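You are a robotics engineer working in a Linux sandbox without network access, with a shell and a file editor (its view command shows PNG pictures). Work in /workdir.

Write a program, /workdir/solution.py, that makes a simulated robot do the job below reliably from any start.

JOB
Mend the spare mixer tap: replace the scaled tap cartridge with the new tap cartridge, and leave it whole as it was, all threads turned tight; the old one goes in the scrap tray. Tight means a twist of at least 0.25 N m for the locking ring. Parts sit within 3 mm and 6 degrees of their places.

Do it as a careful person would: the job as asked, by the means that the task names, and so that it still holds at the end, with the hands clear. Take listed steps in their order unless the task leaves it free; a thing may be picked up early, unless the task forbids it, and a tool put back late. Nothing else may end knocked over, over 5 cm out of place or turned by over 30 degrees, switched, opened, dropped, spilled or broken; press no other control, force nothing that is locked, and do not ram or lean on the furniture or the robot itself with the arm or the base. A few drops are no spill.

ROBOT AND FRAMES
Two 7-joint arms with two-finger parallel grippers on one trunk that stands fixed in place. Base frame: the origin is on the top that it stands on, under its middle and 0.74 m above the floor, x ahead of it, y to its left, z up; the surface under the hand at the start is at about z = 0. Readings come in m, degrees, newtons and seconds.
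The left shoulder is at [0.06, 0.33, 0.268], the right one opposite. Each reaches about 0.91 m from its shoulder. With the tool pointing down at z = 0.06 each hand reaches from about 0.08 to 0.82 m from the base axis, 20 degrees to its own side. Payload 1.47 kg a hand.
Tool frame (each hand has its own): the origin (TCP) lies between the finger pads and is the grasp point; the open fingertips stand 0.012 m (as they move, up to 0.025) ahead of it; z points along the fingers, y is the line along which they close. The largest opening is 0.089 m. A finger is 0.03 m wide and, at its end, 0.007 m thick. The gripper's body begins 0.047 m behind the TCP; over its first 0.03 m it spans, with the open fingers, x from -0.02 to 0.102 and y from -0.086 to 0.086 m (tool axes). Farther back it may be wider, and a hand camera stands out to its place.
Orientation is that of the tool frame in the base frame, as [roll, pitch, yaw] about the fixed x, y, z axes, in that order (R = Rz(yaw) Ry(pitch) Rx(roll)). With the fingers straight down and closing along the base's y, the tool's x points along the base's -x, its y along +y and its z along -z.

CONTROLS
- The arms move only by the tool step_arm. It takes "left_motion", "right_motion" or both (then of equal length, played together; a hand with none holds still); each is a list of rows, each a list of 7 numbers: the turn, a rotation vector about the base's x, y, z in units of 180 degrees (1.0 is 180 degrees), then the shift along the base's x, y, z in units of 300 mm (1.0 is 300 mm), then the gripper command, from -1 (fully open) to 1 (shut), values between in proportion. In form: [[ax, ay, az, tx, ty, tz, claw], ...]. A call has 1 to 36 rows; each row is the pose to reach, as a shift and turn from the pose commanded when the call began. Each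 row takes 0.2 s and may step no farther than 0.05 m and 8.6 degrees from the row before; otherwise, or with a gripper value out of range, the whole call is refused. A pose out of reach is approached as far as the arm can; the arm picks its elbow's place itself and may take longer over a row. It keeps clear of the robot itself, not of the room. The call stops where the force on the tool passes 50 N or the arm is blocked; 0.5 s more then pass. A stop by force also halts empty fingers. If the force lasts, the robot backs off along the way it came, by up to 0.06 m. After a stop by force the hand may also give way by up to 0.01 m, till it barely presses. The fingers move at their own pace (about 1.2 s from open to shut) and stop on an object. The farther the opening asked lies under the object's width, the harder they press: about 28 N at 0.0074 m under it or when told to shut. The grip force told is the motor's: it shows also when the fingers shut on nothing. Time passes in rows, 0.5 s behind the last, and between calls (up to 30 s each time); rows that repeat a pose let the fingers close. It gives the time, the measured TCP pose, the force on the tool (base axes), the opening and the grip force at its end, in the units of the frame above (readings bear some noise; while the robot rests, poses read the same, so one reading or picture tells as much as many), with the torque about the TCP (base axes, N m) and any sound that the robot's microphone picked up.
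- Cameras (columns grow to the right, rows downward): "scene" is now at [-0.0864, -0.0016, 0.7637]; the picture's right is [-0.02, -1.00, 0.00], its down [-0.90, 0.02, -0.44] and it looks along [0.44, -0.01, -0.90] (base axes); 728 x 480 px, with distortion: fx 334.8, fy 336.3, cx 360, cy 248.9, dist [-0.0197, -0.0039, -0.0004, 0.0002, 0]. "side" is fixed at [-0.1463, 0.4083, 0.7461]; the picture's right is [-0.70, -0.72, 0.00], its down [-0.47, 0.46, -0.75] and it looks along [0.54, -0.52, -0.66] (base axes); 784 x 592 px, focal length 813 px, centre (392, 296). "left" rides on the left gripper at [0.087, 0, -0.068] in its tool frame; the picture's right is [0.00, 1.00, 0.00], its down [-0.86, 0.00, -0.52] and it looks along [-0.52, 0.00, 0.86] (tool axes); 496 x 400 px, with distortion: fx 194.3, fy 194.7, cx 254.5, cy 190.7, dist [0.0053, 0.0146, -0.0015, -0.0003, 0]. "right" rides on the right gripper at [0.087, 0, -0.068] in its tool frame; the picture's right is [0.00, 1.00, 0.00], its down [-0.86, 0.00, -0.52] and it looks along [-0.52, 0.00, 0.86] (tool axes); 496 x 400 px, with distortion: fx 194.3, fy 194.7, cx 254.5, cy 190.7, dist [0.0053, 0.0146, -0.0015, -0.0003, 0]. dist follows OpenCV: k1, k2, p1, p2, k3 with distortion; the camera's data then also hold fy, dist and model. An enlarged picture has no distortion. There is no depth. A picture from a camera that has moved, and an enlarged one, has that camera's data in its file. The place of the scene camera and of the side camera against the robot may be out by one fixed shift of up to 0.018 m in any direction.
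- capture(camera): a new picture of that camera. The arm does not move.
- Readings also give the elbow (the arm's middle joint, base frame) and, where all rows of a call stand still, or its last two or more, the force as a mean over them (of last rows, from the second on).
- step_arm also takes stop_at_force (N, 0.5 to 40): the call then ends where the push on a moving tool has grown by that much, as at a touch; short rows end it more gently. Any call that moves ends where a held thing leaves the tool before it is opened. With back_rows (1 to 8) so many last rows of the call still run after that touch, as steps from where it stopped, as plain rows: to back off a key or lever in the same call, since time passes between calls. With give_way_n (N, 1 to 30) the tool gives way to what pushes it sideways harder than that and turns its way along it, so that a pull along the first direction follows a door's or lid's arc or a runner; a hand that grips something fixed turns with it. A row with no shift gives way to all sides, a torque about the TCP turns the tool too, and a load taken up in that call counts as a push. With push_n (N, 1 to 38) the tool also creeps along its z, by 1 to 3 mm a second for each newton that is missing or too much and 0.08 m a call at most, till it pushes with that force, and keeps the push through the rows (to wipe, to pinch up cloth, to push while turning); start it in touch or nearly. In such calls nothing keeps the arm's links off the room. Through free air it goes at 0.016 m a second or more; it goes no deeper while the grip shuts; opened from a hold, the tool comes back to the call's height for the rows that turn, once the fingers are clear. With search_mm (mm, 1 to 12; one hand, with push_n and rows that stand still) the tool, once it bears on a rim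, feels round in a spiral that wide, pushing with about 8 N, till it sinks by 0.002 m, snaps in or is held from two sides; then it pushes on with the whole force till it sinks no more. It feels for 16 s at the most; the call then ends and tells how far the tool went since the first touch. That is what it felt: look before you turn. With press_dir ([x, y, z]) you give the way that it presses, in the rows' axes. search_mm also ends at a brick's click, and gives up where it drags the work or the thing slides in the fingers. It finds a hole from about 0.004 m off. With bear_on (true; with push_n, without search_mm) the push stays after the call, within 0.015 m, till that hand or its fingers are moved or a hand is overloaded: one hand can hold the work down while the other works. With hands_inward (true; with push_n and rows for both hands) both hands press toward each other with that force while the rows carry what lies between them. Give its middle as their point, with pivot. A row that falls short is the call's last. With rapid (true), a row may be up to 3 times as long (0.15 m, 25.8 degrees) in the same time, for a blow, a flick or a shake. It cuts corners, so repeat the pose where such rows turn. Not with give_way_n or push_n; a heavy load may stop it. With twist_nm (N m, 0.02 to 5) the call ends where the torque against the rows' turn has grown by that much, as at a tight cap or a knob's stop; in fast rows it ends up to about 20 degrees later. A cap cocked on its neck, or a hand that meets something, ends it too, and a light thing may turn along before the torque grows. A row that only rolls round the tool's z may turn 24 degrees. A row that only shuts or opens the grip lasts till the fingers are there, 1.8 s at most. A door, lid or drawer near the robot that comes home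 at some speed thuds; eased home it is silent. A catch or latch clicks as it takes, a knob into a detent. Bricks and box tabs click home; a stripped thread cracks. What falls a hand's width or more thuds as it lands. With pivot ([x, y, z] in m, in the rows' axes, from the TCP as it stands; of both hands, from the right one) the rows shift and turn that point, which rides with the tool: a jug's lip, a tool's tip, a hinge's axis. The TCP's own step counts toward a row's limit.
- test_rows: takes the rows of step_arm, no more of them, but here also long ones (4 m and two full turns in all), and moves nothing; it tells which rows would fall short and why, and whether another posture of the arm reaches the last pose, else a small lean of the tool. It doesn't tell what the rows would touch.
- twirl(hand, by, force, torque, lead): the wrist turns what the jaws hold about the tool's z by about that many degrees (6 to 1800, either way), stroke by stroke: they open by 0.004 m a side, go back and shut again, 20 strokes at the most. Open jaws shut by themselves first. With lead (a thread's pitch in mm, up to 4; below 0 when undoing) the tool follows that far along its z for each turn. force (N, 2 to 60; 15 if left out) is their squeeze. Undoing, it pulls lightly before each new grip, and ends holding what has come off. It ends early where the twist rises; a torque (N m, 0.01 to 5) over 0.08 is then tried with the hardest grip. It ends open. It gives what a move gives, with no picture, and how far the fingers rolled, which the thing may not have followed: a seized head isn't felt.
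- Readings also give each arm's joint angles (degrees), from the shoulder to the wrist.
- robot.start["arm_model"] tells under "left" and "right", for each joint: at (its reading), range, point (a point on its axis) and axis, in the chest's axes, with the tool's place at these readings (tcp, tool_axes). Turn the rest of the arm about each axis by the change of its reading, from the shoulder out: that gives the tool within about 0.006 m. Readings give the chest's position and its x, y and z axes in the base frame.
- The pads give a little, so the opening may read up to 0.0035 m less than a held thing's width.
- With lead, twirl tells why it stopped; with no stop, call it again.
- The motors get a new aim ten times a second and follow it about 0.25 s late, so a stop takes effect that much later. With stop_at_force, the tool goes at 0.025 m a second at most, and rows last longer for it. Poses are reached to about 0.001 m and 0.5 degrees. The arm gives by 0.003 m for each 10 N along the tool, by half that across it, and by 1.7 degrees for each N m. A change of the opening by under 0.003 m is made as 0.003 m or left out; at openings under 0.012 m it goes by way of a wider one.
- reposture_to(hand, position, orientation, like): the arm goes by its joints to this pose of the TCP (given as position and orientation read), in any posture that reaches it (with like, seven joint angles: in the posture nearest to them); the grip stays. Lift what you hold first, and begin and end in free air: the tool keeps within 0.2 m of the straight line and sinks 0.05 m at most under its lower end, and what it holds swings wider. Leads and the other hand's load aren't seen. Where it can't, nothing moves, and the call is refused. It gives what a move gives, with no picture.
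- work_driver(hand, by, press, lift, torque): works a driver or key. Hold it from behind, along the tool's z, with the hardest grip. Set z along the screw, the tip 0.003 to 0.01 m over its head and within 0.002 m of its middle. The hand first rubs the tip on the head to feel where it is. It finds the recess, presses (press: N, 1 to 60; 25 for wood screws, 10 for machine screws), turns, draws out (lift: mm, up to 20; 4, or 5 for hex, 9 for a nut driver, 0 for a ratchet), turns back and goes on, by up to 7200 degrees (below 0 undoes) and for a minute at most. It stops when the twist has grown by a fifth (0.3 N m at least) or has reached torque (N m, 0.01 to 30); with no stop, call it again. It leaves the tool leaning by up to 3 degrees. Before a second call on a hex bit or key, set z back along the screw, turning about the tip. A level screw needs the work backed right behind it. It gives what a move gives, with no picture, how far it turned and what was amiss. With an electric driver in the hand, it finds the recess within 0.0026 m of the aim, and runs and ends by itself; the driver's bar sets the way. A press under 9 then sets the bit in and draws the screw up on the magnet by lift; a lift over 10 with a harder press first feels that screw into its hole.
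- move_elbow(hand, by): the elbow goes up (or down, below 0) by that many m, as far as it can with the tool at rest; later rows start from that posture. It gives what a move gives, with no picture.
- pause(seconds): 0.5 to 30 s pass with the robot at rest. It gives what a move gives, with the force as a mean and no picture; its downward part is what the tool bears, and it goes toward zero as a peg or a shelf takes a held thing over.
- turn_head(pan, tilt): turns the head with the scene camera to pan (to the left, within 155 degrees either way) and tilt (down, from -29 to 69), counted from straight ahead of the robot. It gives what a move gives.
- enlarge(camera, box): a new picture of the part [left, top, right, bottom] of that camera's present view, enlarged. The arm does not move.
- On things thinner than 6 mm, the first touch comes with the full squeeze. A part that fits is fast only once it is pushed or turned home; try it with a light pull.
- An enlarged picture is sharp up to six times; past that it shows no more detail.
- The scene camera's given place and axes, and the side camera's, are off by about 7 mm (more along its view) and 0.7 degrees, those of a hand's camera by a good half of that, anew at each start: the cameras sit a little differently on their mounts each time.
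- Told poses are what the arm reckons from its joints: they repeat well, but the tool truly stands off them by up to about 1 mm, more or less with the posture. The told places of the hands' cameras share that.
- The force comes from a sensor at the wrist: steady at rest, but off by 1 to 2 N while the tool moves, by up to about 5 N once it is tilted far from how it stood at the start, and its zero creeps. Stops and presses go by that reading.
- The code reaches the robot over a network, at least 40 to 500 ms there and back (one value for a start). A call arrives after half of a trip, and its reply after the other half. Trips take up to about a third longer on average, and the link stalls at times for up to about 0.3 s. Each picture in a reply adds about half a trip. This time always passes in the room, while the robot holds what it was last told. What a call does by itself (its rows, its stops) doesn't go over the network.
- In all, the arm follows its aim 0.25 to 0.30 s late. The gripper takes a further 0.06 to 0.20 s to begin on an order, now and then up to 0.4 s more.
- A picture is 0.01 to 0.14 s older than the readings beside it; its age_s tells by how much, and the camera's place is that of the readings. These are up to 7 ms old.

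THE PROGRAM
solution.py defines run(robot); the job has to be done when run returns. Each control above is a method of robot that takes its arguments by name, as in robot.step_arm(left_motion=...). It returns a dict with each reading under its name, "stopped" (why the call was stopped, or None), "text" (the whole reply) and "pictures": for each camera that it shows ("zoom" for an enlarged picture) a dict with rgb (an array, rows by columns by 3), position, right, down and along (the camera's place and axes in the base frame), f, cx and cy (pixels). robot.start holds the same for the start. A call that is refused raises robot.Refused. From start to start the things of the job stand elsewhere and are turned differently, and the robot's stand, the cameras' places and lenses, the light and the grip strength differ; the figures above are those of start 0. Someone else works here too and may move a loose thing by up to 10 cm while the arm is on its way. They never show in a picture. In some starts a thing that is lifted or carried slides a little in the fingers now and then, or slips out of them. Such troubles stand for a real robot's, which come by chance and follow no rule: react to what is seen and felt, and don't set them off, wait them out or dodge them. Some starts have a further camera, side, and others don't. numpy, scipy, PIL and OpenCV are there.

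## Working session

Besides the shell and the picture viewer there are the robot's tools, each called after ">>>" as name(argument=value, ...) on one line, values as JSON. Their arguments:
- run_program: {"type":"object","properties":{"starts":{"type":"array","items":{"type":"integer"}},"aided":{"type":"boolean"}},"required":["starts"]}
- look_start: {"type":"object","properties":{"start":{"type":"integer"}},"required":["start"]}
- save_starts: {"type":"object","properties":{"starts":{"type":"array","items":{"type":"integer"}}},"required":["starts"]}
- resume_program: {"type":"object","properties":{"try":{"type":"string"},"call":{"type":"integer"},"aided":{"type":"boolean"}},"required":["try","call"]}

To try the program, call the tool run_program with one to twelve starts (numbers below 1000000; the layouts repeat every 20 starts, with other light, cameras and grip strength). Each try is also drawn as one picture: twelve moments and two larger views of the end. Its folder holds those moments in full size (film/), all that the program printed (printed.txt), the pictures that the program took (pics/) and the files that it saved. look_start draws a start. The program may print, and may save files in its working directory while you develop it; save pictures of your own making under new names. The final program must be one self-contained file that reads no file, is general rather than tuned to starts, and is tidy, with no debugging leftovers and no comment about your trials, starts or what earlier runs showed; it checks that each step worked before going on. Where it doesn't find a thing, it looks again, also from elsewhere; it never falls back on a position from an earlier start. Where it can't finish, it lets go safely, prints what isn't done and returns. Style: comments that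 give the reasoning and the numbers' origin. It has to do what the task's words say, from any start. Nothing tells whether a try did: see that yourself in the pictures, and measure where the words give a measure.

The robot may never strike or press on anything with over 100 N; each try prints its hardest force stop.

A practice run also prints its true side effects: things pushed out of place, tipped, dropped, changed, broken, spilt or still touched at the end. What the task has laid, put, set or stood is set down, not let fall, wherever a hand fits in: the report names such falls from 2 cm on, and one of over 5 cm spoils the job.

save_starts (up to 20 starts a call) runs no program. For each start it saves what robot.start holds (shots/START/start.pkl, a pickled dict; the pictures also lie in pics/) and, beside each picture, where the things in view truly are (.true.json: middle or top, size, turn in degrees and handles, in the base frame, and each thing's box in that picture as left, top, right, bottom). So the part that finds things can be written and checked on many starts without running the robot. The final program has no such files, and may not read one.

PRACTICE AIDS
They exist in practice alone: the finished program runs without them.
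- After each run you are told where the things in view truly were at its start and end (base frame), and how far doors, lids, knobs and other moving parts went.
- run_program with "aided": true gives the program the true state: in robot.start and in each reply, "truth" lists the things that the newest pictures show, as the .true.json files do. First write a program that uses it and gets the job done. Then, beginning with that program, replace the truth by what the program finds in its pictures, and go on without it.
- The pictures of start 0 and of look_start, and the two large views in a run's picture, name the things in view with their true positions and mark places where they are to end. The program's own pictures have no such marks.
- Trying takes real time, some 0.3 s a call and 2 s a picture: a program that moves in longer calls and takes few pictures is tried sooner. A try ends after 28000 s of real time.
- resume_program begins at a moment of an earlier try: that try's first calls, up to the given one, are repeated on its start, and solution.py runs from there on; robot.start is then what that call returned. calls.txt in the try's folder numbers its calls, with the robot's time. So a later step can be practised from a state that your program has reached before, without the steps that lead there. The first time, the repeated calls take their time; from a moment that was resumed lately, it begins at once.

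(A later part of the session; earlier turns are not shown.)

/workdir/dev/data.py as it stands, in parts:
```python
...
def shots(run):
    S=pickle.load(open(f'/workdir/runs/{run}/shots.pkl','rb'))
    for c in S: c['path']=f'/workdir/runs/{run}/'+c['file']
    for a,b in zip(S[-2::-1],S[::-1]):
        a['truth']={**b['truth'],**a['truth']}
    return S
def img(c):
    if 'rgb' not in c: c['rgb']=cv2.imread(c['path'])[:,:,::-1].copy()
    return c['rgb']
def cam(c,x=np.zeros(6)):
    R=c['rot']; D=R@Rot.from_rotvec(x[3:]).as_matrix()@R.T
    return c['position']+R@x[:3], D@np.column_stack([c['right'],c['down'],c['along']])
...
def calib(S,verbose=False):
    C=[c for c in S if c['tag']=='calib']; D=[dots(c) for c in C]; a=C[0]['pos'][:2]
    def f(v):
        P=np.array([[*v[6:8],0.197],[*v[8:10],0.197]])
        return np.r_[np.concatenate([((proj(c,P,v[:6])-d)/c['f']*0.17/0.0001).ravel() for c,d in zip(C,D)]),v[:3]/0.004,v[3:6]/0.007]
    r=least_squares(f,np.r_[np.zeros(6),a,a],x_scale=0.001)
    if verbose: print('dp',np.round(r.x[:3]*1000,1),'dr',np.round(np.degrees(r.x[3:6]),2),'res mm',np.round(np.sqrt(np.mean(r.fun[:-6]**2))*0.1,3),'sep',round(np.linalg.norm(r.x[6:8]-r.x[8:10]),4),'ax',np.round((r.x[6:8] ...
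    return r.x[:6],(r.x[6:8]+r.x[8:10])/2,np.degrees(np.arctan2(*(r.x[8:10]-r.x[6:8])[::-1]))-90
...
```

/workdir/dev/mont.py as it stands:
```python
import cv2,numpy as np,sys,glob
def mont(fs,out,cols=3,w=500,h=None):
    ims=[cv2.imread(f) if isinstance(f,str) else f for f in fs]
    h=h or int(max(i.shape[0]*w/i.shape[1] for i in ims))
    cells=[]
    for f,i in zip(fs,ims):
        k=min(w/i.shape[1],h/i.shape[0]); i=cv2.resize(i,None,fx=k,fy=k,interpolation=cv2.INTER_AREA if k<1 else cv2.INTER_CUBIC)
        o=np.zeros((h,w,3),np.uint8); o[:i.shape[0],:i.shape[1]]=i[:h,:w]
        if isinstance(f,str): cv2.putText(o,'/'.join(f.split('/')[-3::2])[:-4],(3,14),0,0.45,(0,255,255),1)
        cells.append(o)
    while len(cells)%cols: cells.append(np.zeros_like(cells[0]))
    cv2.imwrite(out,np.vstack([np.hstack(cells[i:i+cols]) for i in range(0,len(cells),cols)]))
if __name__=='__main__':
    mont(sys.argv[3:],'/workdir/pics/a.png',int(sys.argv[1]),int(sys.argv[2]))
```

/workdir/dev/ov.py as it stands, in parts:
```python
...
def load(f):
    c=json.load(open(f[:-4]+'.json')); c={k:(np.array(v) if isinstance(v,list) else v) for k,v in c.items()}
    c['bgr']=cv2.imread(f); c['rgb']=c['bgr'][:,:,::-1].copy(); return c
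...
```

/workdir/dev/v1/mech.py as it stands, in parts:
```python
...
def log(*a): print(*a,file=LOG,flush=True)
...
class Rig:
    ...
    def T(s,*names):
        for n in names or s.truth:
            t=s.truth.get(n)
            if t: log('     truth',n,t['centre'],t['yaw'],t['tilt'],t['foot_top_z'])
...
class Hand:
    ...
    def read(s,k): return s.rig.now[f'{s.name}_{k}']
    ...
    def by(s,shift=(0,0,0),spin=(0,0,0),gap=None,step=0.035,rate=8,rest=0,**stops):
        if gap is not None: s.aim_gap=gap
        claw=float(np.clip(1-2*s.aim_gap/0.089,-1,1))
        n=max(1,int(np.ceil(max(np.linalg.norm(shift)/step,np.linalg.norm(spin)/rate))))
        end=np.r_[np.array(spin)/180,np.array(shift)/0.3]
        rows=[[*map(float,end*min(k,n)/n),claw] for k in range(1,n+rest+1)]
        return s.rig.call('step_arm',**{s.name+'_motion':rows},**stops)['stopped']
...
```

```bash
mkdir -p /workdir/dev/v2 && cd /workdir && cat > dev/v2/p1_base.py <<'E'
import itertools
from collections import namedtuple

import cv2
import numpy as np
from scipy import ndimage
from scipy.optimize import least_squares
from scipy.spatial import Delaunay
from scipy.spatial.transform import Rotation

# ------------------------------------------------------------------ geometry
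# Metres and degrees throughout; only the shapes are written in millimetres.

MM = 0.001
AHEAD, LEFT, UP = np.eye(3)


class Failed(Exception):
    """A step that cannot be finished."""


def wrap(angle):
    return (angle + 180) % 360 - 180


def heading(azimuth):
    return np.array([np.cos(np.radians(azimuth)), np.sin(np.radians(azimuth)), 0])


def bearing(vector):
    return float(np.degrees(np.arctan2(vector[1], vector[0])))


def length(vectors):
    return np.linalg.norm(vectors, axis=-1)


def at(xy, z):
    return np.array([xy[0], xy[1], z])


def turn(axis, angle):
    return Rotation.from_rotvec(np.asarray(axis, float) * angle, degrees=True).as_matrix()


def pointing_down(azimuth):
    """Tool axes with the fingers down and the hand camera out toward this azimuth."""
    return np.column_stack([heading(azimuth), heading(azimuth - 90), -UP])


def grid(centre, reach, step):
    """Level square of points round a centre."""
    line = np.arange(-round(reach / step), round(reach / step) + 1) * step
    return centre + np.stack(np.meshgrid(line, line, [0]), -1).reshape(-1, 3)


class Pose(namedtuple("Pose", "rot pos")):
    """A frame: its axes as columns, and its origin."""

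    def __matmul__(self, other):
        return Pose(self.rot @ other.rot, self.rot @ other.pos + self.pos)

    def __call__(self, points):
        return points @ self.rot.T + self.pos

    def inverse(self):
        return Pose(self.rot.T, -self.pos @ self.rot)

    def shifted(self, shift):
        return Pose(self.rot, self.pos + shift)

    @property
    def yaw(self):
        return bearing(self.rot[:, 0])

    @property
    def tilt(self):
        return float(np.degrees(np.arccos(np.clip(self.rot[2, 2], -1, 1))))


def upright(pos, yaw=0.0):
    return Pose(turn(UP, yaw), np.asarray(pos, float))

E
cat > dev/v2/p2_shapes.py <<'E'

# -------------------------------------------------------------------- shapes

# Colours as (log red/green, log blue/green, tolerance), read off pictures of the
# things. Ratios of channels hardly change with the light.
COLOURS = {
    "green": (-0.16, -0.15, 0.14), "red": (0.90, -0.09, 0.45), "blue": (-0.55, 0.45, 0.50),
    "grey": (0.06, -0.04, 0.17), "brass": (0.27, -0.88, 0.30), "scale": (0.13, -0.24, 0.13),
    "wood": (0.27, -0.34, 0.17),
}


def circle(r, z, x=0.0, y=0.0, count=12):
    """Points on a level circle."""
    angle = np.arange(count) * 2 * np.pi / count
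    return np.column_stack([x + r * np.cos(angle), y + r * np.sin(angle), np.full(count, z)])


class Shape:
    """What a camera sees of a rigid thing: edges, round walls and patches of colour."""

    def __init__(self):
        self.edges = []     # (points, tangents, weight): edges fixed on the thing
        self.rods = []      # (start, end, radius, bore, weight): round walls, also solid
        self.boxes = []     # (low corner, high corner): solid
        self.patches = []   # (colour, points)

    def rim(self, r, z, weight=1.0, x=0.0, y=0.0):
        count = int(np.clip(2 * r, 10, 36))
        tangents = np.cross(UP, circle(1, 0, count=count))
        self.edges.append((circle(r, z, x, y, count) * MM, tangents, weight))
        return self

    def line(self, start, end, weight=1.0):
        along = np.subtract(end, start)
        points = start + np.linspace(0.06, 0.94, 14)[:, None] * along
        self.edges.append((points * MM, np.tile(along / length(along), (14, 1)), weight))
        return self

    def frame(self, corners, weight=1.0):
        for start, end in zip(corners, np.roll(corners, 1, axis=0)):
            self.line(start, end, weight)
        return self

    def rod(self, start, end, r, bore=0.0, weight=1.0):
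        self.rods.append((np.multiply(start, MM), np.multiply(end, MM), r * MM, bore * MM, weight))
        return self

    def wall(self, r, bottom, top, bore=0.0, weight=1.0):
        return self.rod((0, 0, bottom), (0, 0, top), r, bore, weight)

    def box(self, low, high):
        self.boxes.append((np.multiply(low, MM), np.multiply(high, MM)))
        return self

    def patch(self, colour, points):
        self.patches.append((colour, np.reshape(points, (-1, 3)) * MM))
        return self

    def add(self, other, height=0.0, weight=1.0):
        """Stack another shape on the same axis."""
        lift = UP * height
        self.edges += [(p + lift, t, w * weight) for p, t, w in other.edges]
        self.rods += [(a + lift, b + lift, r, bore, w * weight) for a, b, r, bore, w in other.rods]
        self.boxes += [(low + lift, high + lift) for low, high in other.boxes]
        self.patches += [(colour, p + lift) for colour, p in other.patches]
        return self

    def contains(self, points, margin=0.0):
        inside = np.zeros(points.shape[:-1], bool)
        for start, end, r, bore, _ in self.rods:
            span = length(end - start)
            along = (points - start) @ (end - start) / span
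            out = ((points - start) ** 2).sum(-1) - along ** 2
            inside |= ((along > -margin) & (along < span + margin)
                       & (out < (r + margin) ** 2) & (out >= max(bore - margin, 0) ** 2 - 1e-12))
        for low, high in self.boxes:
            inside |= ((points > low - margin) & (points < high + margin)).all(-1)
        return inside

    def outline(self, eye):
        """Edge points, their tangents and weights, with the walls' sides as seen from eye."""
        edges = list(self.edges)
        for start, end, r, _, weight in self.rods:
            axis = (end - start) / length(end - start)
            toward = eye - start - axis * ((eye - start) @ axis)
            if weight and length(toward) > r:
                graze = np.degrees(np.arccos(r / length(toward)))
                count = int(np.clip(length(end - start) / 0.003, 4, 14))
                middle = start + np.linspace(0.1, 0.9, count)[:, None] * (end - start)
                for side in (graze, -graze):
                    out = turn(axis, side) @ toward * r / length(toward)
                    edges.append((middle + out, np.tile(axis, (count, 1)), weight))
        return (np.vstack([e[0] for e in edges]), np.vstack([e[1] for e in edges]),
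                np.concatenate([np.full(len(e[0]), e[2]) for e in edges]))

    def hides(self, points, eye):
        """Which points have something solid between them and the eye."""
        rays = (eye - points) / length(eye - points)[:, None]
        steps = np.geomspace(0.001, 0.09, 22)[:, None, None]
        return self.contains(points + steps * rays, -0.2 * MM).any(0)


def handle_shape():
    shape = Shape().wall(22, 0, 27.4, weight=0.5).wall(18.6, 27.4, 31, weight=0)
    shape.rim(22, 0, 0.3).rim(22, 27.4).rim(18.6, 31).rim(2, 31, 2, y=8).rim(2, 31, 2, y=-8)
    shape.box((20, -10, 23), (89, 10, 31))
    shape.line((22, 10, 30), (87, 10, 30)).line((22, -10, 30), (87, -10, 30))
    shape.patch("grey", circle(14, 31)).patch("blue", (0, 8, 31)).patch("red", (0, -8, 31))
    return shape


def dome_shape():
    shape = Shape().wall(27.5, 0, 23.3, bore=25, weight=0.5).wall(25.5, 23.3, 28, bore=13.1, weight=0)
    shape.rim(27.5, 0, 0.3).rim(27.5, 23.3).rim(26, 26.6, 0.5).rim(13.1, 28)
    return shape.patch("grey", circle(18, 28))


def ring_shape():
    shape = Shape().wall(24, 0, 16.5, bore=21).wall(23, 15, 18, bore=12.6, weight=0)
    shape.rim(24, 0).rim(24, 16.5, 0.5).rim(23.2, 17.6, 0.5).rim(12.6, 18)
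    return shape.patch("brass", circle(18.5, 18))


def cartridge_shape(body, head):
    shape = Shape().wall(17.5, 0, 38).wall(12.1, 38, 53.5).wall(4.5, 53.5, 75.5)
    shape.rim(17.5, 0).rim(17.5, 37).rim(12.1, 38).rim(12.1, 52.5).rim(4.5, 74.4, 2)
    shape.patch(body, np.vstack([circle(17.5, 25), circle(15, 38)]))
    return shape.patch(head, np.vstack([circle(8.5, 54), circle(12.1, 47)]))


def body_shape():
    """The bare tap on its block; x runs along the spout."""
    shape = Shape().box((-60, -60, 0), (120, 60, 36))
    for z, weight in ((36, 1.0), (0, 0.4)):
        shape.frame([(-60, -60, z), (120, -60, z), (120, 60, z), (-60, 60, z)], weight)
    shape.wall(27.5, 36, 133, weight=0.7).wall(20.6, 133, 147.5, bore=18)
    shape.rim(30, 41, 0.7).rim(27.5, 132.3).rim(20.6, 134).rim(20.6, 146.8).rim(18.5, 147.6)
    shape.rod((27, 0, 78), (100, 0, 94), 11.4).rod((108, 0, 80), (108, 0, 107), 12, weight=0)
    return shape.patch("brass", circle(20.6, 141))


def tray_shape(colour):
    corners = np.array([(1, 1, 0), (1, -1, 0), (-1, -1, 0), (-1, 1, 0)])
    shape = Shape().frame(corners * 100 + UP * 12)
    for x, y, _ in corners:
        low, high = sorted([93 * x, 100 * x])
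        if x == y:
            shape.box((low, -100, 0), (high, 100, 12)).box((-100, low, 0), (100, high, 12))
    return shape.patch(colour, grid(UP * 4, 80, 40))


def leaflet_shape():
    """A board that leans back along y from its foot edge."""
    shape = Shape().frame([(-210, 0, 0), (210, 0, 0), (210, 135, 265), (-210, 135, 265)])
    for share in np.arange(0, 1, 0.05):
        shape.box((-210, 135 * share + 4, 0), (210, 193, 265 * (share + 0.03)))
    return shape.patch("grey", [(x, 135 * s, 265 * s) for x in (-195, 0, 195) for s in (0.05, 0.5, 0.95)])

E
cat > dev/v2/p3_vision.py <<'E'

# -------------------------------------------------------------------- vision

Match = namedtuple("Match", "pose score")


class View:
    """An undistorted picture with its camera."""

    def __init__(self, picture, camera):
        self.camera, self.f = camera, picture["f"]
        self.centre = np.array([picture["cx"], picture["cy"]])
        self.size = np.array(picture["rgb"].shape[1::-1])
        self.rgb = picture["rgb"].astype(np.float32)
        self.maps = {}

    def pixels(self, points):
        seen = self.camera.inverse()(points)
        return seen[..., :2] / np.maximum(seen[..., 2:], 1e-3) * self.f + self.centre

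    def covers(self, points):
        pixels = self.pixels(points)
        return ((pixels > 2) & (pixels < self.size - 3)).all(-1)

    def sample(self, image, points):
        """Values of a picture-sized array at a table of points; 0 outside the picture."""
        return cv2.remap(image, self.pixels(points).astype(np.float32), None, cv2.INTER_LINEAR)

    def colour(self, name):
        """1 where the picture has this colour, falling to 0 beyond its tolerance."""
        if name not in self.maps:
            red, green, blue = cv2.split(np.log(cv2.GaussianBlur(self.rgb, (0, 0), 1) + 4))
            want_red, want_blue, tolerance = COLOURS[name]
            off = np.hypot(red - green - want_red, blue - green - want_blue) / tolerance
            self.maps[name] = (1 / (1 + off ** 4)).astype(np.float32)
        return self.maps[name]

    def edges(self, blur):
        """Edge direction as a doubled angle, so that light-dark and dark-light count alike.

        Strength is taken against the neighbourhood: chrome gives faint and glaring edges side
        by side. The constant keeps wood grain and picture noise from counting.
        """
        blur = 2 ** (round(2 * np.log2(max(blur, 0.8))) / 2)
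        if blur not in self.maps:
            image = cv2.GaussianBlur(np.log(self.rgb + 20), (0, 0), blur)
            image = 2 * image - image.mean(-1, keepdims=True)     # hue counts double
            dy, dx = (slope * blur for slope in np.gradient(image, axis=(0, 1)))
            xx, yy, xy = (dx * dx).sum(-1), (dy * dy).sum(-1), (dx * dy).sum(-1)
            level = 0.3 * (xx + yy) + 1.2 * cv2.GaussianBlur(xx + yy, (0, 0), 2 * blur) + EDGE_FLOOR ** 2
            self.maps[blur] = np.dstack([(xx - yy) / level, 2 * xy / level]).astype(np.float32)
        return self.maps[blur]

    def scorer(self, shape, pose, grain):
        """A function that rates poses near this one, with edges blurred to about grain."""
        eye = pose.inverse()(self.camera.pos)
        points, tangents, weights = shape.outline(eye)
        seen = ~shape.hides(points, eye) & self.covers(pose(points))
        if seen.sum() < 20:
            return lambda rots, places: np.zeros(len(places))
        points, tangents, weights = points[seen], tangents[seen], weights[seen]
        step = self.pixels(pose(points + tangents * MM)) - self.pixels(pose(points))
        angle = 2 * np.arctan2(step[:, 1], step[:, 0])
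        wanted = -np.column_stack([np.cos(angle), np.sin(angle)]) * (weights / weights.sum())[:, None]
        depth = np.median(self.camera.inverse()(pose(points))[:, 2])
        edges = self.edges(grain * self.f / depth)
        patches = []
        for colour, spots in shape.patches:
            spots = spots[~shape.hides(spots, eye) & self.covers(pose(spots))]
            if len(spots):
                patches.append((self.colour(colour), spots))

        def score(rots, places):
            def placed(local):
                return local @ np.swapaxes(rots, -1, -2) + places[:, None]
            fit = np.einsum("pnk,nk->p", self.sample(edges, placed(points)), wanted)
            hues = [self.sample(image, placed(spots)).mean(1) for image, spots in patches]
            return fit * (0.25 + 0.75 * np.mean(hues, 0)) if hues else fit
        return score

    def refine(self, shape, pose, moves, grains):
        """Best pose nearby. Each move is a (shift, turn) that the pose is unsure by.

        Clouds of trial poses shrink round their best members, on ever sharper edges.
        """
        random = np.random.default_rng(0)
        moves = np.array([np.r_[shift, spin] for shift, spin in moves], float)
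        for grain in grains:
            score = self.scorer(shape, pose, grain)
            middle, spread = np.zeros(len(moves)), np.eye(len(moves)) * (grain / grains[0]) ** 2
            for _ in range(2 + len(moves)):
                trials = random.multivariate_normal(middle, spread, 40 * len(moves))
                trials[0] = middle
                rots = Rotation.from_rotvec((trials @ moves)[:, 3:], degrees=True).as_matrix() @ pose.rot
                places = pose.pos + (trials @ moves)[:, :3]
                scores = score(rots, places)
                best = np.argsort(-scores)[:len(trials) // 8]
                off = trials[best] - middle
                middle, spread = trials[best].mean(0), 0.8 * off.T @ off / len(best) + 0.1 * spread
            pose = Pose(rots[best[0]], places[best[0]])
        return Match(pose, float(scores[best[0]]))

    def search(self, shape, rots, places, step, moves, grain, keep=5):
        """Try every turn at every place (step apart) and refine the best few; best first."""
        places = places[self.covers(places)]
        tiles = np.unique(np.floor((places - places[:1]) / 0.09), axis=0, return_inverse=True)[1].ravel()
        rated = np.zeros((len(rots), len(places)))
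        for (row, rot), tile in itertools.product(enumerate(rots), np.unique(tiles)):
            some = places[tiles == tile]
            rated[row, tiles == tile] = self.scorer(shape, Pose(rot, some.mean(0)), step / 2)(rot, some)
        found = []
        while len(found) < keep and rated.size and rated.max() > 0:
            row, column = np.unravel_index(rated.argmax(), rated.shape)
            alike = np.einsum("rij,ij->r", rots, rots[row]) > 2.7      # within 30 degrees
            rated[np.ix_(alike, length(places - places[column]) < 2.5 * step)] = 0
            grains = np.geomspace(max(step / 2, grain), grain, 3)
            found.append(self.refine(shape, Pose(rots[row], places[column]), moves, grains))
        return sorted(found, key=lambda match: -match.score)


EDGE_FLOOR = 0.04
STILL = np.zeros(3)


def sliding(by, yaw=0.0, rise=0.0):
    """The moves of a thing that stands on a level top."""
    moves = [(AHEAD * by, STILL), (LEFT * by, STILL)]
    return moves + [(STILL, UP * yaw)] * bool(yaw) + [(UP * rise, STILL)] * bool(rise)


def yaws(start, stop, step):
    return np.array([turn(UP, yaw) for yaw in np.arange(start, stop, step)])

E
cat > dev/v2/t.py <<'E'
import sys,time; sys.path.insert(0,'/workdir/dev')
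import data,pickle,os
for p in ('p1_base','p2_shapes','p3_vision'): exec(open(f'/workdir/dev/v2/{p}.py').read())
NAME={'handle':'tap handle','dome':'dome cover','ring':'locking ring','old':'scaled tap cartridge','new':'new tap cartridge','tap':'spare mixer tap','green':'parts tray','red':'scrap tray','leaflet':'leaflet'}
if os.path.exists('/tmp/cal.pkl'): CAL=pickle.load(open('/tmp/cal.pkl','rb'))
else:
    CAL={r:data.calib(data.shots(r))[0] for r in data.RUNS}; pickle.dump(CAL,open('/tmp/cal.pkl','wb'))
GOOD=[r for r in data.RUNS if r!='020_start12']
def view(c,run):
    im=data.img(c); x=CAL[run] if im.shape[1]<600 else np.zeros(6); o,A=data.cam(c,x); p=dict(c,rgb=im)
    if 'dist' in c:
        K=np.array([[c['f'],0,c['cx']],[0,c['fy'],c['cy']],[0,0,1]]); K2=K.copy(); K2[1,1]=c['f']
        p['rgb']=cv2.undistort(im,K,np.array(c['dist']),None,K2)
    U,_,Vt=np.linalg.svd(A)
    return View(p,Pose(U@Vt,np.array(o)))
def true(c,n):
    t=c['truth'][NAME[n]]; p=at(t['centre'],t['foot_top_z'][0]); y=t['yaw']
    if n=='handle': p=p-0.0335*heading(y)
    if n=='tap': p=p-0.0297*heading(y)
    if n=='leaflet': p=p-0.0965*heading(y+90)
    return upright(p,y)
def draw(v,shape,pose,im=None,col=(0,255,0),k=1):
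    if im is None: im=cv2.resize(v.rgb[:,:,::-1].astype(np.uint8),None,fx=k,fy=k,interpolation=cv2.INTER_CUBIC)
    eye=pose.inverse()(v.camera.pos); P,T,W=shape.outline(eye); ok=~shape.hides(P,eye)
    for q in v.pixels(pose(P[ok])):
        if np.abs(q).max()<5000: cv2.circle(im,tuple(int(a) for a in ((q+0.5)*k-0.5)*16),16,col,-1,cv2.LINE_AA,4)
    return im
SH={'handle':handle_shape(),'dome':dome_shape(),'ring':ring_shape(),'old':cartridge_shape('scale','scale'),'new':cartridge_shape('blue','grey')}
SEAT={'handle':0.166,'dome':0.134,'ring':0.137,'old':0.112,'new':0.112}
def tap(parts):
    s=body_shape()
    for n in parts: s.add(SH[n],SEAT[n])
    return s
from mont import mont
E
cat > /tmp/a.py <<'E'
exec(open('/workdir/dev/v2/t.py').read())
run='020_start1'; S=data.shots(run); ims=[]
for i,n,sh in [(3,'tap',['old','ring','dome','handle']),(6,'tap',['old','ring','dome','handle']),(7,'tap',['old','ring','dome','handle']),(13,'tap',['old','ring','dome']),(18,'tap',['old','ring']),(23,'tap',['old']),(31,'tap',[]),(48,'handle',0),(42,'dome',0),(35,'ring',0),(28,'new',0),(26,'old',0)]:
    c=S[i]; v=view(c,run); s=tap(sh) if n=='tap' else SH[n]; t=time.time()
    m=v.refine(s,true(c,n),sliding(0.002,2 if n in('tap','handle') else 0),[0.001,0.0006,0.0003])
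    print(c['tag'],np.round((m.pose.pos-true(c,n).pos)*1000,1),round(wrap(m.pose.yaw-true(c,n).yaw),1),round(m.score,2),round(time.time()-t,2))
    ims.append(draw(v,s,m.pose))
mont(ims,'/workdir/pics/a.png',4,496)
E
python3 /tmp/a.py
```

```text
calib [-0.7 -1.3  0. ] 0.7 0.58 0.12
calib [-0.5 -1.1  0. ] -0.6 0.61 0.12
handle_wide [-0.7 -1.7  0. ] -0.3 0.53 0.1
dome_look [-0.5 -1.1  0. ] 0.1 0.65 0.1
ring_look [-0.8 -1.2  0. ] -1.6 0.67 0.1
old_look [-0.6 -0.8  0. ] -0.5 0.57 0.1
new_over_tap [-0.4 -0.7  0. ] -1.2 0.46 0.09
handle_wide [-0.6 -0.9  0. ] -0.2 0.76 0.06
dome_look [-0.1 -2.   0. ] 0.0 0.83 0.06
ring_look [-1.  -1.1  0. ] 0.0 0.79 0.06
new_look [-0.4 -1.9  0. ] 0.0 0.79 0.07
old_put [-1.2 -1.3  0. ] 0.0 0.7 0.06
```

View /workdir/pics/a.png

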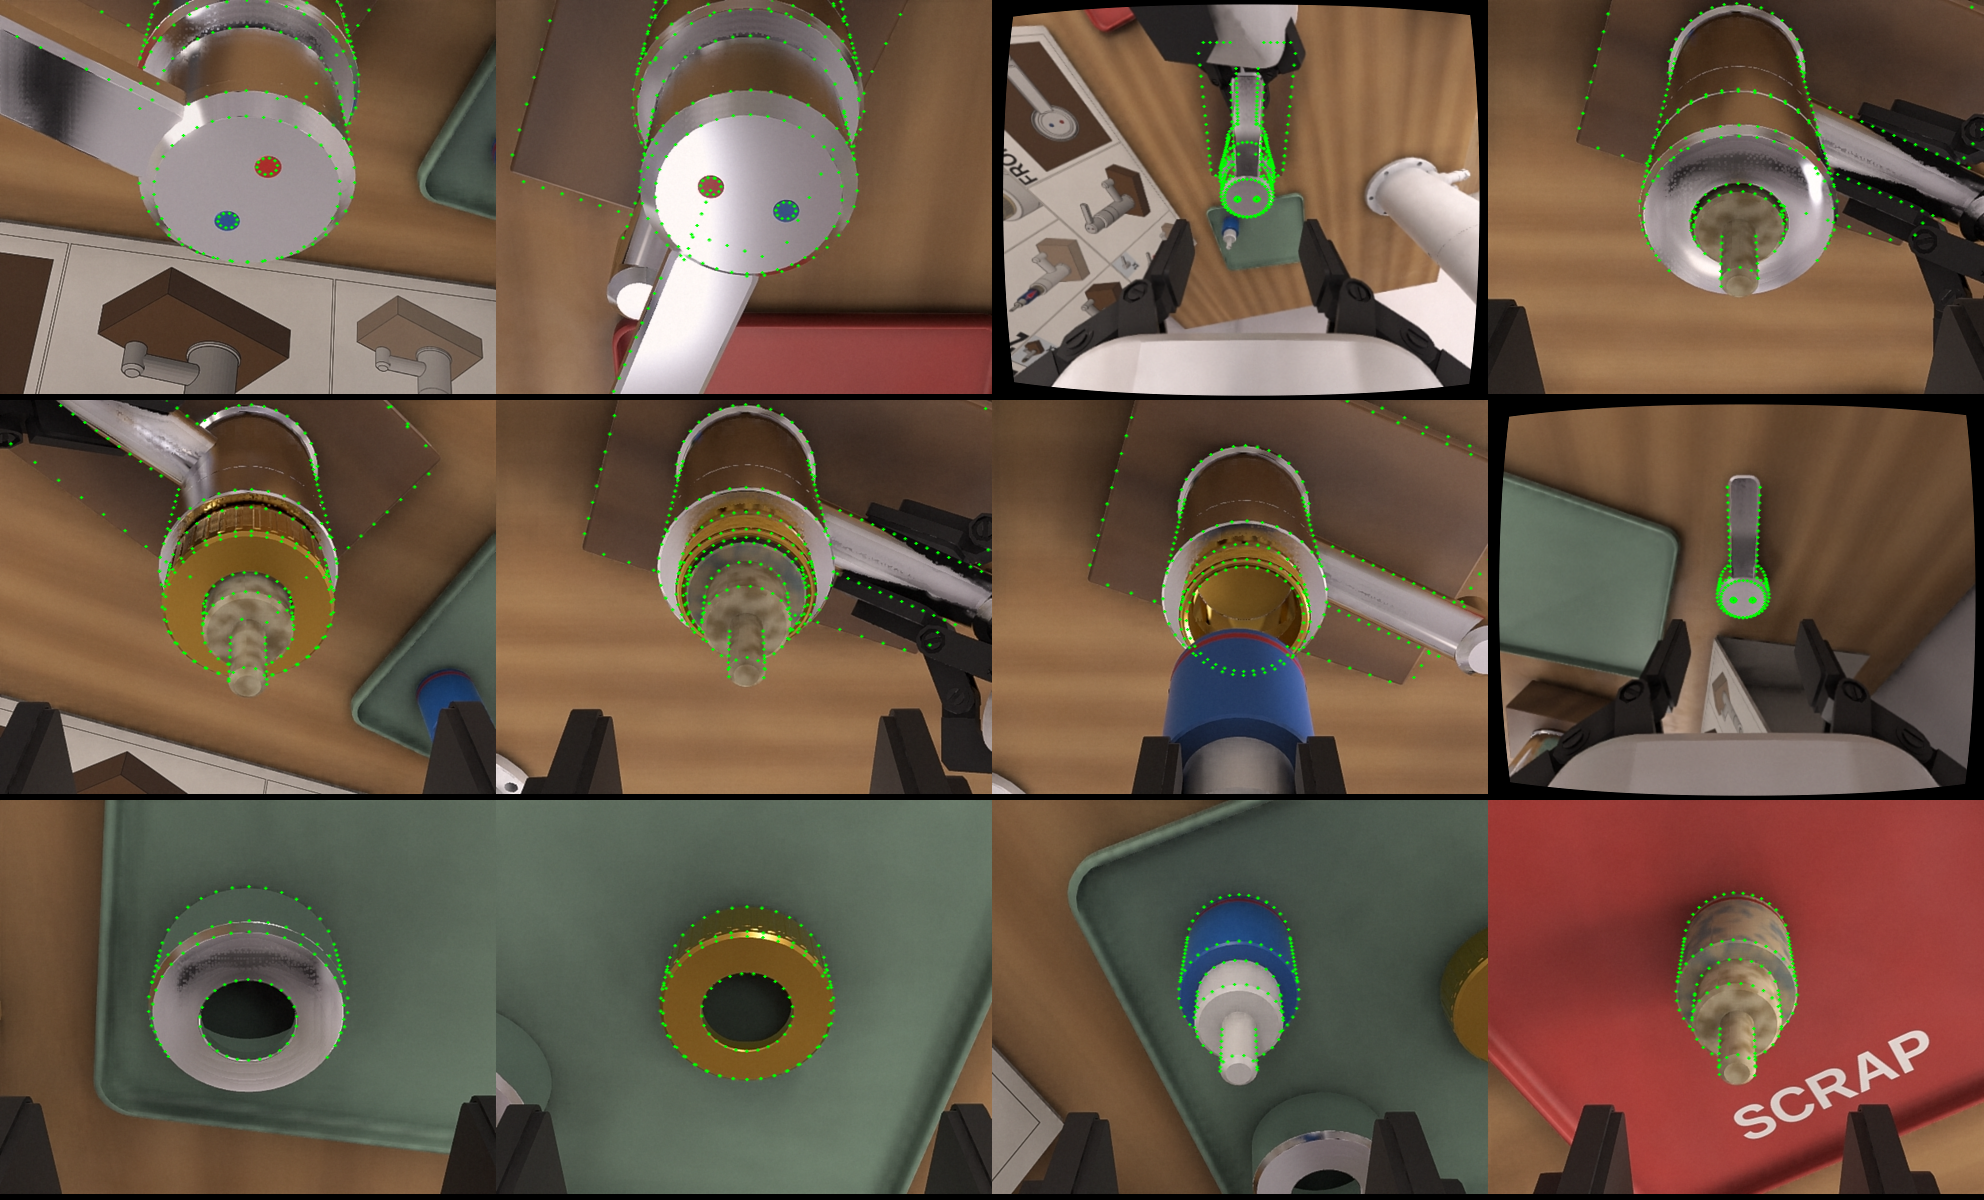

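```bash
cd /workdir && cat > /tmp/a.py <<'E'
exec(open('/workdir/dev/v2/t.py').read())
V=[]
for run in GOOD:
    for c in data.shots(run):
        if c['tag'] in('calib','handle_put','handle_look','handle_wide'):
            v=view(c,run); m=v.refine(SH['handle'],true(c,'handle'),sliding(0.002,2),[0.001,0.0006,0.0003])
            if m.score>0.5: V.append((v,m.pose))
print(len(V))
def resp(P,T):
    tot=0;n=0
    for v,pose in V:
        W=pose(P*MM); ok=v.covers(W)
        if ok.sum()<3: continue
        st=v.pixels(pose(P*MM+T*MM))-v.pixels(W); a=2*np.arctan2(st[:,1],st[:,0]); e=v.sample(v.edges(1.4),W[None])[0]
        tot+=(-(e[:,0]*np.cos(a)+e[:,1]*np.sin(a)))[ok].sum(); n+=ok.sum()
    return tot/max(n,1)
for x0,x1 in((24,34),(40,52),(60,80)):
    R=np.zeros((28,20))
    for i,z in enumerate(np.arange(20,34,0.5)):
        for j,y in enumerate(np.arange(6,16,0.5)):
            P=np.array([[x,s*y,z] for x in np.linspace(x0,x1,5) for s in(1,-1)]); R[i,j]=resp(P,np.array([1,0,0]))
    pk=np.argwhere((R==ndimage.maximum_filter(R,3))&(R>0.25))
    print(x0,x1,[(20+i*.5,6+j*.5,round(R[i,j],2)) for i,j in pk.tolist()])
R=np.zeros((28,20))
for i,z in enumerate(np.arange(20,34,0.5)):
    for j,x in enumerate(np.arange(84,94,0.5)):
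        R[i,j]=resp(np.array([[x,y,z] for y in(-5,-2,2,5)]),np.array([0,1,0]))
pk=np.argwhere((R==ndimage.maximum_filter(R,3))&(R>0.25)); print([(20+i*.5,84+j*.5,round(R[i,j],2)) for i,j in pk.tolist()])
for r in np.arange(1.6,2.8,0.15):
    print(round(r,2),[round(resp(np.vstack([circle(r,31,0,y),circle(r,31,0,-y)]),np.tile(np.cross(UP,circle(1,0)),(2,1))),2) for y in(7.7,8,8.3)])
E
python3 /tmp/a.py 2>&1 | sed 's/np.float64//g'
```

```text
120
24 34 [(22.5, 9.0, (0.49)), (22.5, 10.5, (0.42)), (26.0, 10.5, (0.52)), (26.5, 8.5, (0.54)), (29.5, 10.0, (0.82)), (31.0, 8.5, (0.66)), (33.5, 9.5, (0.49))]
40 52 [(22.5, 10.5, (0.67)), (23.5, 9.0, (0.47)), (28.5, 8.5, (0.57)), (30.5, 10.0, (0.95)), (32.0, 8.5, (0.58)), (33.5, 8.0, (0.57)), (33.5, 9.5, (0.72))]
60 80 [(23.5, 10.5, (1.15)), (24.5, 10.5, (1.16)), (30.5, 10.0, (1.19)), (33.5, 9.5, (1.15))]
[(20.0, 88.0, (0.47)), (23.5, 87.5, (0.48)), (24.0, 89.5, (0.65)), (24.5, 87.5, (0.48)), (33.5, 89.0, (0.61))]
1.6 [(0.3), (0.26), (0.29)]
1.75 [(0.41), (0.36), (0.39)]
1.9 [(0.54), (0.49), (0.53)]
2.05 [(0.68), (0.66), (0.67)]
2.2 [(0.8), (0.83), (0.8)]
2.35 [(0.88), (0.97), (0.89)]
2.5 [(0.91), (1.04), (0.93)]
2.65 [(0.89), (1.02), (0.91)]
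```

```bash
cd /workdir && cat > dev/v2/p2_shapes.py <<'E'

# -------------------------------------------------------------------- shapes

# Colours as (log red/green, log blue/green, tolerance), read off pictures of the
# things. Ratios of channels hardly change with the light.
COLOURS = {
    "green": (-0.16, -0.15, 0.14), "red": (0.90, -0.09, 0.45), "blue": (-0.55, 0.45, 0.50),
    "grey": (0.06, -0.04, 0.17), "brass": (0.27, -0.88, 0.30), "scale": (0.13, -0.24, 0.13),
    "wood": (0.27, -0.34, 0.17),
}


def circle(r, z, y=0.0, count=12):
    """Points on a level circle."""
    angle = np.arange(count) * 2 * np.pi / count
    return np.column_stack([r * np.cos(angle), y + r * np.sin(angle), np.full(count, z)])


class Shape:
    """A rigid thing as a camera sees it: edges, round walls and patches of colour."""

    def __init__(self):
        self.edges = []     # (points, tangents, weight): edges fixed on the thing
        self.rods = []      # (start, end, radius, weight): solid, with sides that show as edges
        self.boxes = []     # (low corner, high corner): solid
        self.patches = []   # (colour, points)

    def rim(self, r, z, weight=1.0, y=0.0):
        count = int(np.clip(2 * r, 10, 36))
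        tangents = np.cross(UP, circle(1, 0, count=count))
        self.edges.append((circle(r, z, y, count) * MM, tangents, weight))
        return self

    def line(self, start, end, weight=1.0):
        along = np.subtract(end, start)
        points = start + np.linspace(0.06, 0.94, 14)[:, None] * along
        self.edges.append((points * MM, np.tile(along / length(along), (14, 1)), weight))
        return self

    def frame(self, corners, weight=1.0):
        for start, end in zip(corners, np.roll(corners, 1, axis=0)):
            self.line(start, end, weight)
        return self

    def rod(self, start, end, r, weight=1.0):
        self.rods.append((np.multiply(start, MM), np.multiply(end, MM), r * MM, weight))
        return self

    def wall(self, r, bottom, top, weight=1.0):
        return self.rod((0, 0, bottom), (0, 0, top), r, weight)

    def box(self, low, high):
        self.boxes.append((np.multiply(low, MM), np.multiply(high, MM)))
        return self

    def patch(self, colour, points):
        self.patches.append((colour, np.reshape(points, (-1, 3)) * MM))
        return self

    def add(self, other, height):
        """Stack another shape on the same axis."""
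        lift = UP * height
        self.edges += [(points + lift, tangents, weight) for points, tangents, weight in other.edges]
        self.rods += [(start + lift, end + lift, r, weight) for start, end, r, weight in other.rods]
        self.boxes += [(low + lift, high + lift) for low, high in other.boxes]
        self.patches += [(colour, points + lift) for colour, points in other.patches]
        return self

    def contains(self, points, margin=0.0):
        inside = np.zeros(points.shape[:-1], bool)
        for start, end, r, _ in self.rods:
            span = length(end - start)
            along = (points - start) @ (end - start) / span
            out = ((points - start) ** 2).sum(-1) - along ** 2
            inside |= (along > -margin) & (along < span + margin) & (out < (r + margin) ** 2)
        for low, high in self.boxes:
            inside |= ((points > low - margin) & (points < high + margin)).all(-1)
        return inside

    def outline(self, eye):
        """Edge points, their tangents and weights, with the rods' sides as seen from eye."""
        edges = list(self.edges)
        for start, end, r, weight in self.rods:
            axis = (end - start) / length(end - start)
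            toward = eye - start - axis * ((eye - start) @ axis)
            if weight and length(toward) > r:
                graze = np.degrees(np.arccos(r / length(toward)))
                count = int(np.clip(length(end - start) / 0.003, 4, 14))
                middle = start + np.linspace(0.1, 0.9, count)[:, None] * (end - start)
                for side in (graze, -graze):
                    out = turn(axis, side) @ toward * r / length(toward)
                    edges.append((middle + out, np.tile(axis, (count, 1)), weight))
        return (np.vstack([edge[0] for edge in edges]), np.vstack([edge[1] for edge in edges]),
                np.concatenate([np.full(len(edge[0]), edge[2]) for edge in edges]))

    def hides(self, points, eye):
        """Which points have something solid between them and the eye."""
        rays = (eye - points) / length(eye - points)[:, None]
        steps = np.geomspace(0.0015, 0.12, 22)[:, None, None]
        return self.contains(points + steps * rays, -0.2 * MM).any(0)


def handle_shape():
    """x runs along the lever; the blue dot lies to its left."""
    shape = Shape().wall(22, 0, 27.4, 0.5).wall(18.6, 27, 31, 0).box((18, -10, 23), (89, 10, 30))
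    shape.rim(22, 0, 0.3).rim(22, 27.4).rim(18.6, 31).rim(2.5, 31, 2, y=8).rim(2.5, 31, 2, y=-8)
    shape.line((22, 10, 30), (87, 10, 30.5)).line((22, -10, 30), (87, -10, 30.5))
    return shape.patch("grey", circle(14, 31)).patch("blue", (0, 8, 31)).patch("red", (0, -8, 31))


def dome_shape():
    shape = Shape().wall(27.5, 0, 23.3, 0.5).wall(26, 23, 26.6, 0).wall(21, 26, 28, 0)
    shape.rim(27.5, 0, 0.3).rim(27.5, 23.3).rim(26, 26.6, 0.5).rim(13.1, 28)
    return shape.patch("grey", circle(18, 28))


def ring_shape():
    shape = Shape().wall(24, 0, 16.5).wall(22, 16, 18, 0)
    shape.rim(24, 0).rim(24, 16.5, 0.5).rim(23.2, 17.6, 0.5).rim(12.6, 18)
    return shape.patch("brass", circle(18.5, 18))


def cartridge_shape(body, head):
    shape = Shape().wall(17.5, 0, 37).wall(12.1, 36, 52.5).wall(10, 52, 54, 0).wall(4.5, 53, 74.4)
    shape.rim(17.5, 0).rim(17.5, 37).rim(12.1, 38).rim(12.1, 52.5).rim(4.5, 74.4, 2)
    shape.patch(body, np.vstack([circle(17.5, 25), circle(15, 38)]))
    return shape.patch(head, np.vstack([circle(8.5, 54), circle(12.1, 47)]))


def body_shape():
    """The bare tap on its block; x runs along the spout."""
    shape = Shape().box((-60, -60, 0), (120, 60, 36))
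    for z, weight in ((36, 1.0), (0, 0.4)):
        shape.frame([(-60, -60, z), (120, -60, z), (120, 60, z), (-60, 60, z)], weight)
    shape.wall(27.5, 36, 132.3, 0.7).wall(20.6, 132, 146.8)
    shape.rim(30, 41, 0.7).rim(27.5, 132.3).rim(20.6, 134).rim(20.6, 146.8).rim(18.5, 147.6)
    shape.rod((27, 0, 78), (100, 0, 94), 11.4).rod((108, 0, 80), (108, 0, 107), 12, 0)
    return shape.patch("brass", circle(20.6, 141))


def tray_shape(colour):
    shape = Shape().frame([(100, 100, 12), (100, -100, 12), (-100, -100, 12), (-100, 100, 12)])
    for low, high in ((-100, -93), (93, 100)):
        shape.box((low, -100, 0), (high, 100, 12)).box((-100, low, 0), (100, high, 12))
    return shape.patch(colour, grid(UP * 4, 80, 40))


def leaflet_shape():
    """A board that leans back along y from its foot edge, with its prop behind."""
    shape = Shape().frame([(-210, 0, 0), (210, 0, 0), (210, 135, 265), (-210, 135, 265)])
    for share in np.arange(0, 1, 0.1):
        shape.box((-210, 135 * share, 0), (210, 193, 265 * share))
    return shape.patch("grey", [(x, 135 * s, 265 * s) for x in (-195, 0, 195) for s in (0.05, 0.5, 0.95)])

E
cat > /tmp/a.py <<'E'
exec(open('/workdir/dev/v2/t.py').read())
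import glob,json
from multiprocessing import Pool
def one(run):
    c=data.shots(run)[0]; v=view(c,run); im=None; out=run
    G=lambda st,z:grid(np.array([0.35,0.05,z]),0.6,st)
    crop=lambda g:g[(g[:,0]>0.08)&(g[:,0]<0.7)]
    for n,s,R,st,mv in (('green',tray_shape('green'),yaws(-135,-45,8),0.016,sliding(0.008,4)),('red',tray_shape('red'),yaws(-135,-45,8),0.016,sliding(0.008,4)),('leaflet',leaflet_shape(),yaws(-135,-44,5),0.016,sliding(0.008,3))):
        t=time.time(); M=v.search(s,R,crop(G(st,0)),st,mv,0.003); m=M[0]; T=true(c,n)
        sec=[round(k.score,2) for k in M if length(k.pose.pos-m.pose.pos)>0.02][:1]
        out+=f' | {n} {np.round((m.pose.pos-T.pos)[:2]*1000)} {wrap(m.pose.yaw-T.yaw):.0f} s={m.score:.2f} {sec} {time.time()-t:.0f}s'
        im=draw(v,s,m.pose,im)
    s=tap(['dome','handle']); t=time.time(); g=grid(np.array([0.3,0.07,0]),0.22,0.008)
    M=v.search(s,yaws(-180,0,10),g,0.008,sliding(0.004,5),0.0015,8); m=M[0]; T=true(c,'tap')
    sec=[round(k.score,2) for k in M if length(k.pose.pos-m.pose.pos)>0.02 or abs(wrap(k.pose.yaw-m.pose.yaw))>15][:1]
    out+=f' | tap {np.round((m.pose.pos-T.pos)[:2]*1000)} {wrap(m.pose.yaw-T.yaw):.0f} s={m.score:.2f} {sec} {time.time()-t:.0f}s'
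    return out,draw(v,s,m.pose,im)
cv2.setNumThreads(1)
with Pool(2) as p: R=p.map(one,data.RUNS)
for o,_ in R: print(o)
mont([i for _,i in R][:9],'/workdir/pics/a.png',3,660)
E
OMP_NUM_THREADS=1 OPENBLAS_NUM_THREADS=1 python3 /tmp/a.py
```

```text
018_start0 | green [-12.  -7.] 0 s=0.71 [0.21] 1s | red [-13.  14.] -0 s=0.83 [0.37] 1s | leaflet [-13.  -4.] -0 s=0.79 [0.35] 1s | tap [-14.  -1.] 2 s=0.25 [0.17] 4s
018_start7 | green [ 6. -2.] -0 s=0.81 [0.34] 1s | red [ 1. 11.] -1 s=0.89 [0.21] 1s | leaflet [8. 0.] -0 s=0.59 [0.29] 1s | tap [3. 2.] 1 s=0.25 [0.16] 4s
020_start1 | green [-14.  -3.] 1 s=0.88 [0.41] 1s | red [-8. 12.] 1 s=0.98 [0.49] 1s | leaflet [-10.   3.] 0 s=0.66 [0.35] 1s | tap [-10.   4.] -0 s=0.28 [0.14] 4s
020_start3 | green [-5.  6.] 0 s=0.57 [0.3] 1s | red [-3. 18.] 1 s=0.99 [0.27] 1s | leaflet [ 1. 17.] -1 s=0.70 [0.55] 1s | tap [-7. 11.] -1 s=0.24 [0.13] 4s
020_start4 | green [ 1. -1.] -0 s=1.01 [0.19] 1s | red [3. 6.] -0 s=1.02 [0.34] 1s | leaflet [5. 4.] -0 s=0.76 [0.42] 1s | tap [1. 4.] -0 s=0.29 [0.14] 4s
020_start5 | green [-13.  -3.] 0 s=0.81 [0.25] 1s | red [-17.   8.] -0 s=0.94 [0.3] 1s | leaflet [-10.   1.] -2 s=0.67 [0.34] 1s | tap [-12.   2.] -0 s=0.29 [0.16] 4s
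020_start6 | green [8. 4.] 0 s=0.86 [0.39] 1s | red [6. 1.] -1 s=0.96 [0.24] 1s | leaflet [14.  2.] -0 s=0.52 [0.3] 1s | tap [8. 2.] 0 s=0.24 [0.11] 4s
020_start8 | green [-12.  -4.] -1 s=0.96 [0.28] 1s | red [-20.   7.] -1 s=1.02 [] 1s | leaflet [-15.  -1.] -0 s=0.66 [0.33] 1s | tap [-12.  -2.] -2 s=0.34 [0.18] 4s
020_start10 | green [-5. -8.] 1 s=0.82 [0.21] 1s | red [-1.  4.] -0 s=0.93 [0.23] 1s | leaflet [ 2. -1.] 1 s=0.67 [0.46] 1s | tap [-6.  0.] 1 s=0.19 [0.12] 4s
020_start11 | green [ -7. -14.] 1 s=0.92 [0.35] 1s | red [-1. -7.] -0 s=1.05 [0.26] 1s | leaflet [ 0. -7.] 1 s=0.81 [0.43] 1s | tap [-2. -5.] 0 s=0.29 [0.15] 4s
020_start12 | green [-12. -18.] 1 s=0.73 [0.23] 1s | red [-11.   2.] -0 s=0.93 [0.44] 1s | leaflet [-12. -14.] 0 s=0.69 [0.45] 1s | tap [ -8. -11.] -1 s=0.30 [0.13] 4s
020_start13 | green [ 10. -17.] 0 s=0.86 [0.24] 1s | red [ 9. -6.] 0 s=0.95 [0.5] 1s | leaflet [ 14. -14.] 1 s=0.67 [0.27] 1s | tap [ 11. -11.] -2 s=0.28 [0.17] 4s
020_start14 | green [  3. -20.] -0 s=0.98 [0.37] 1s | red [ -2. -12.] -1 s=1.06 [0.44] 1s | leaflet [  4. -17.] -0 s=0.71 [0.33] 1s | tap [ -0. -14.] -1 s=0.27 [0.15] 4s
020_start17 | green [-5.  8.] 1 s=0.96 [0.4] 1s | red [-4. 26.] 1 s=0.92 [0.51] 1s | leaflet [-4. 14.] -1 s=0.66 [0.41] 1s | tap [-5. 13.] -1 s=0.29 [0.15] 4s
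```

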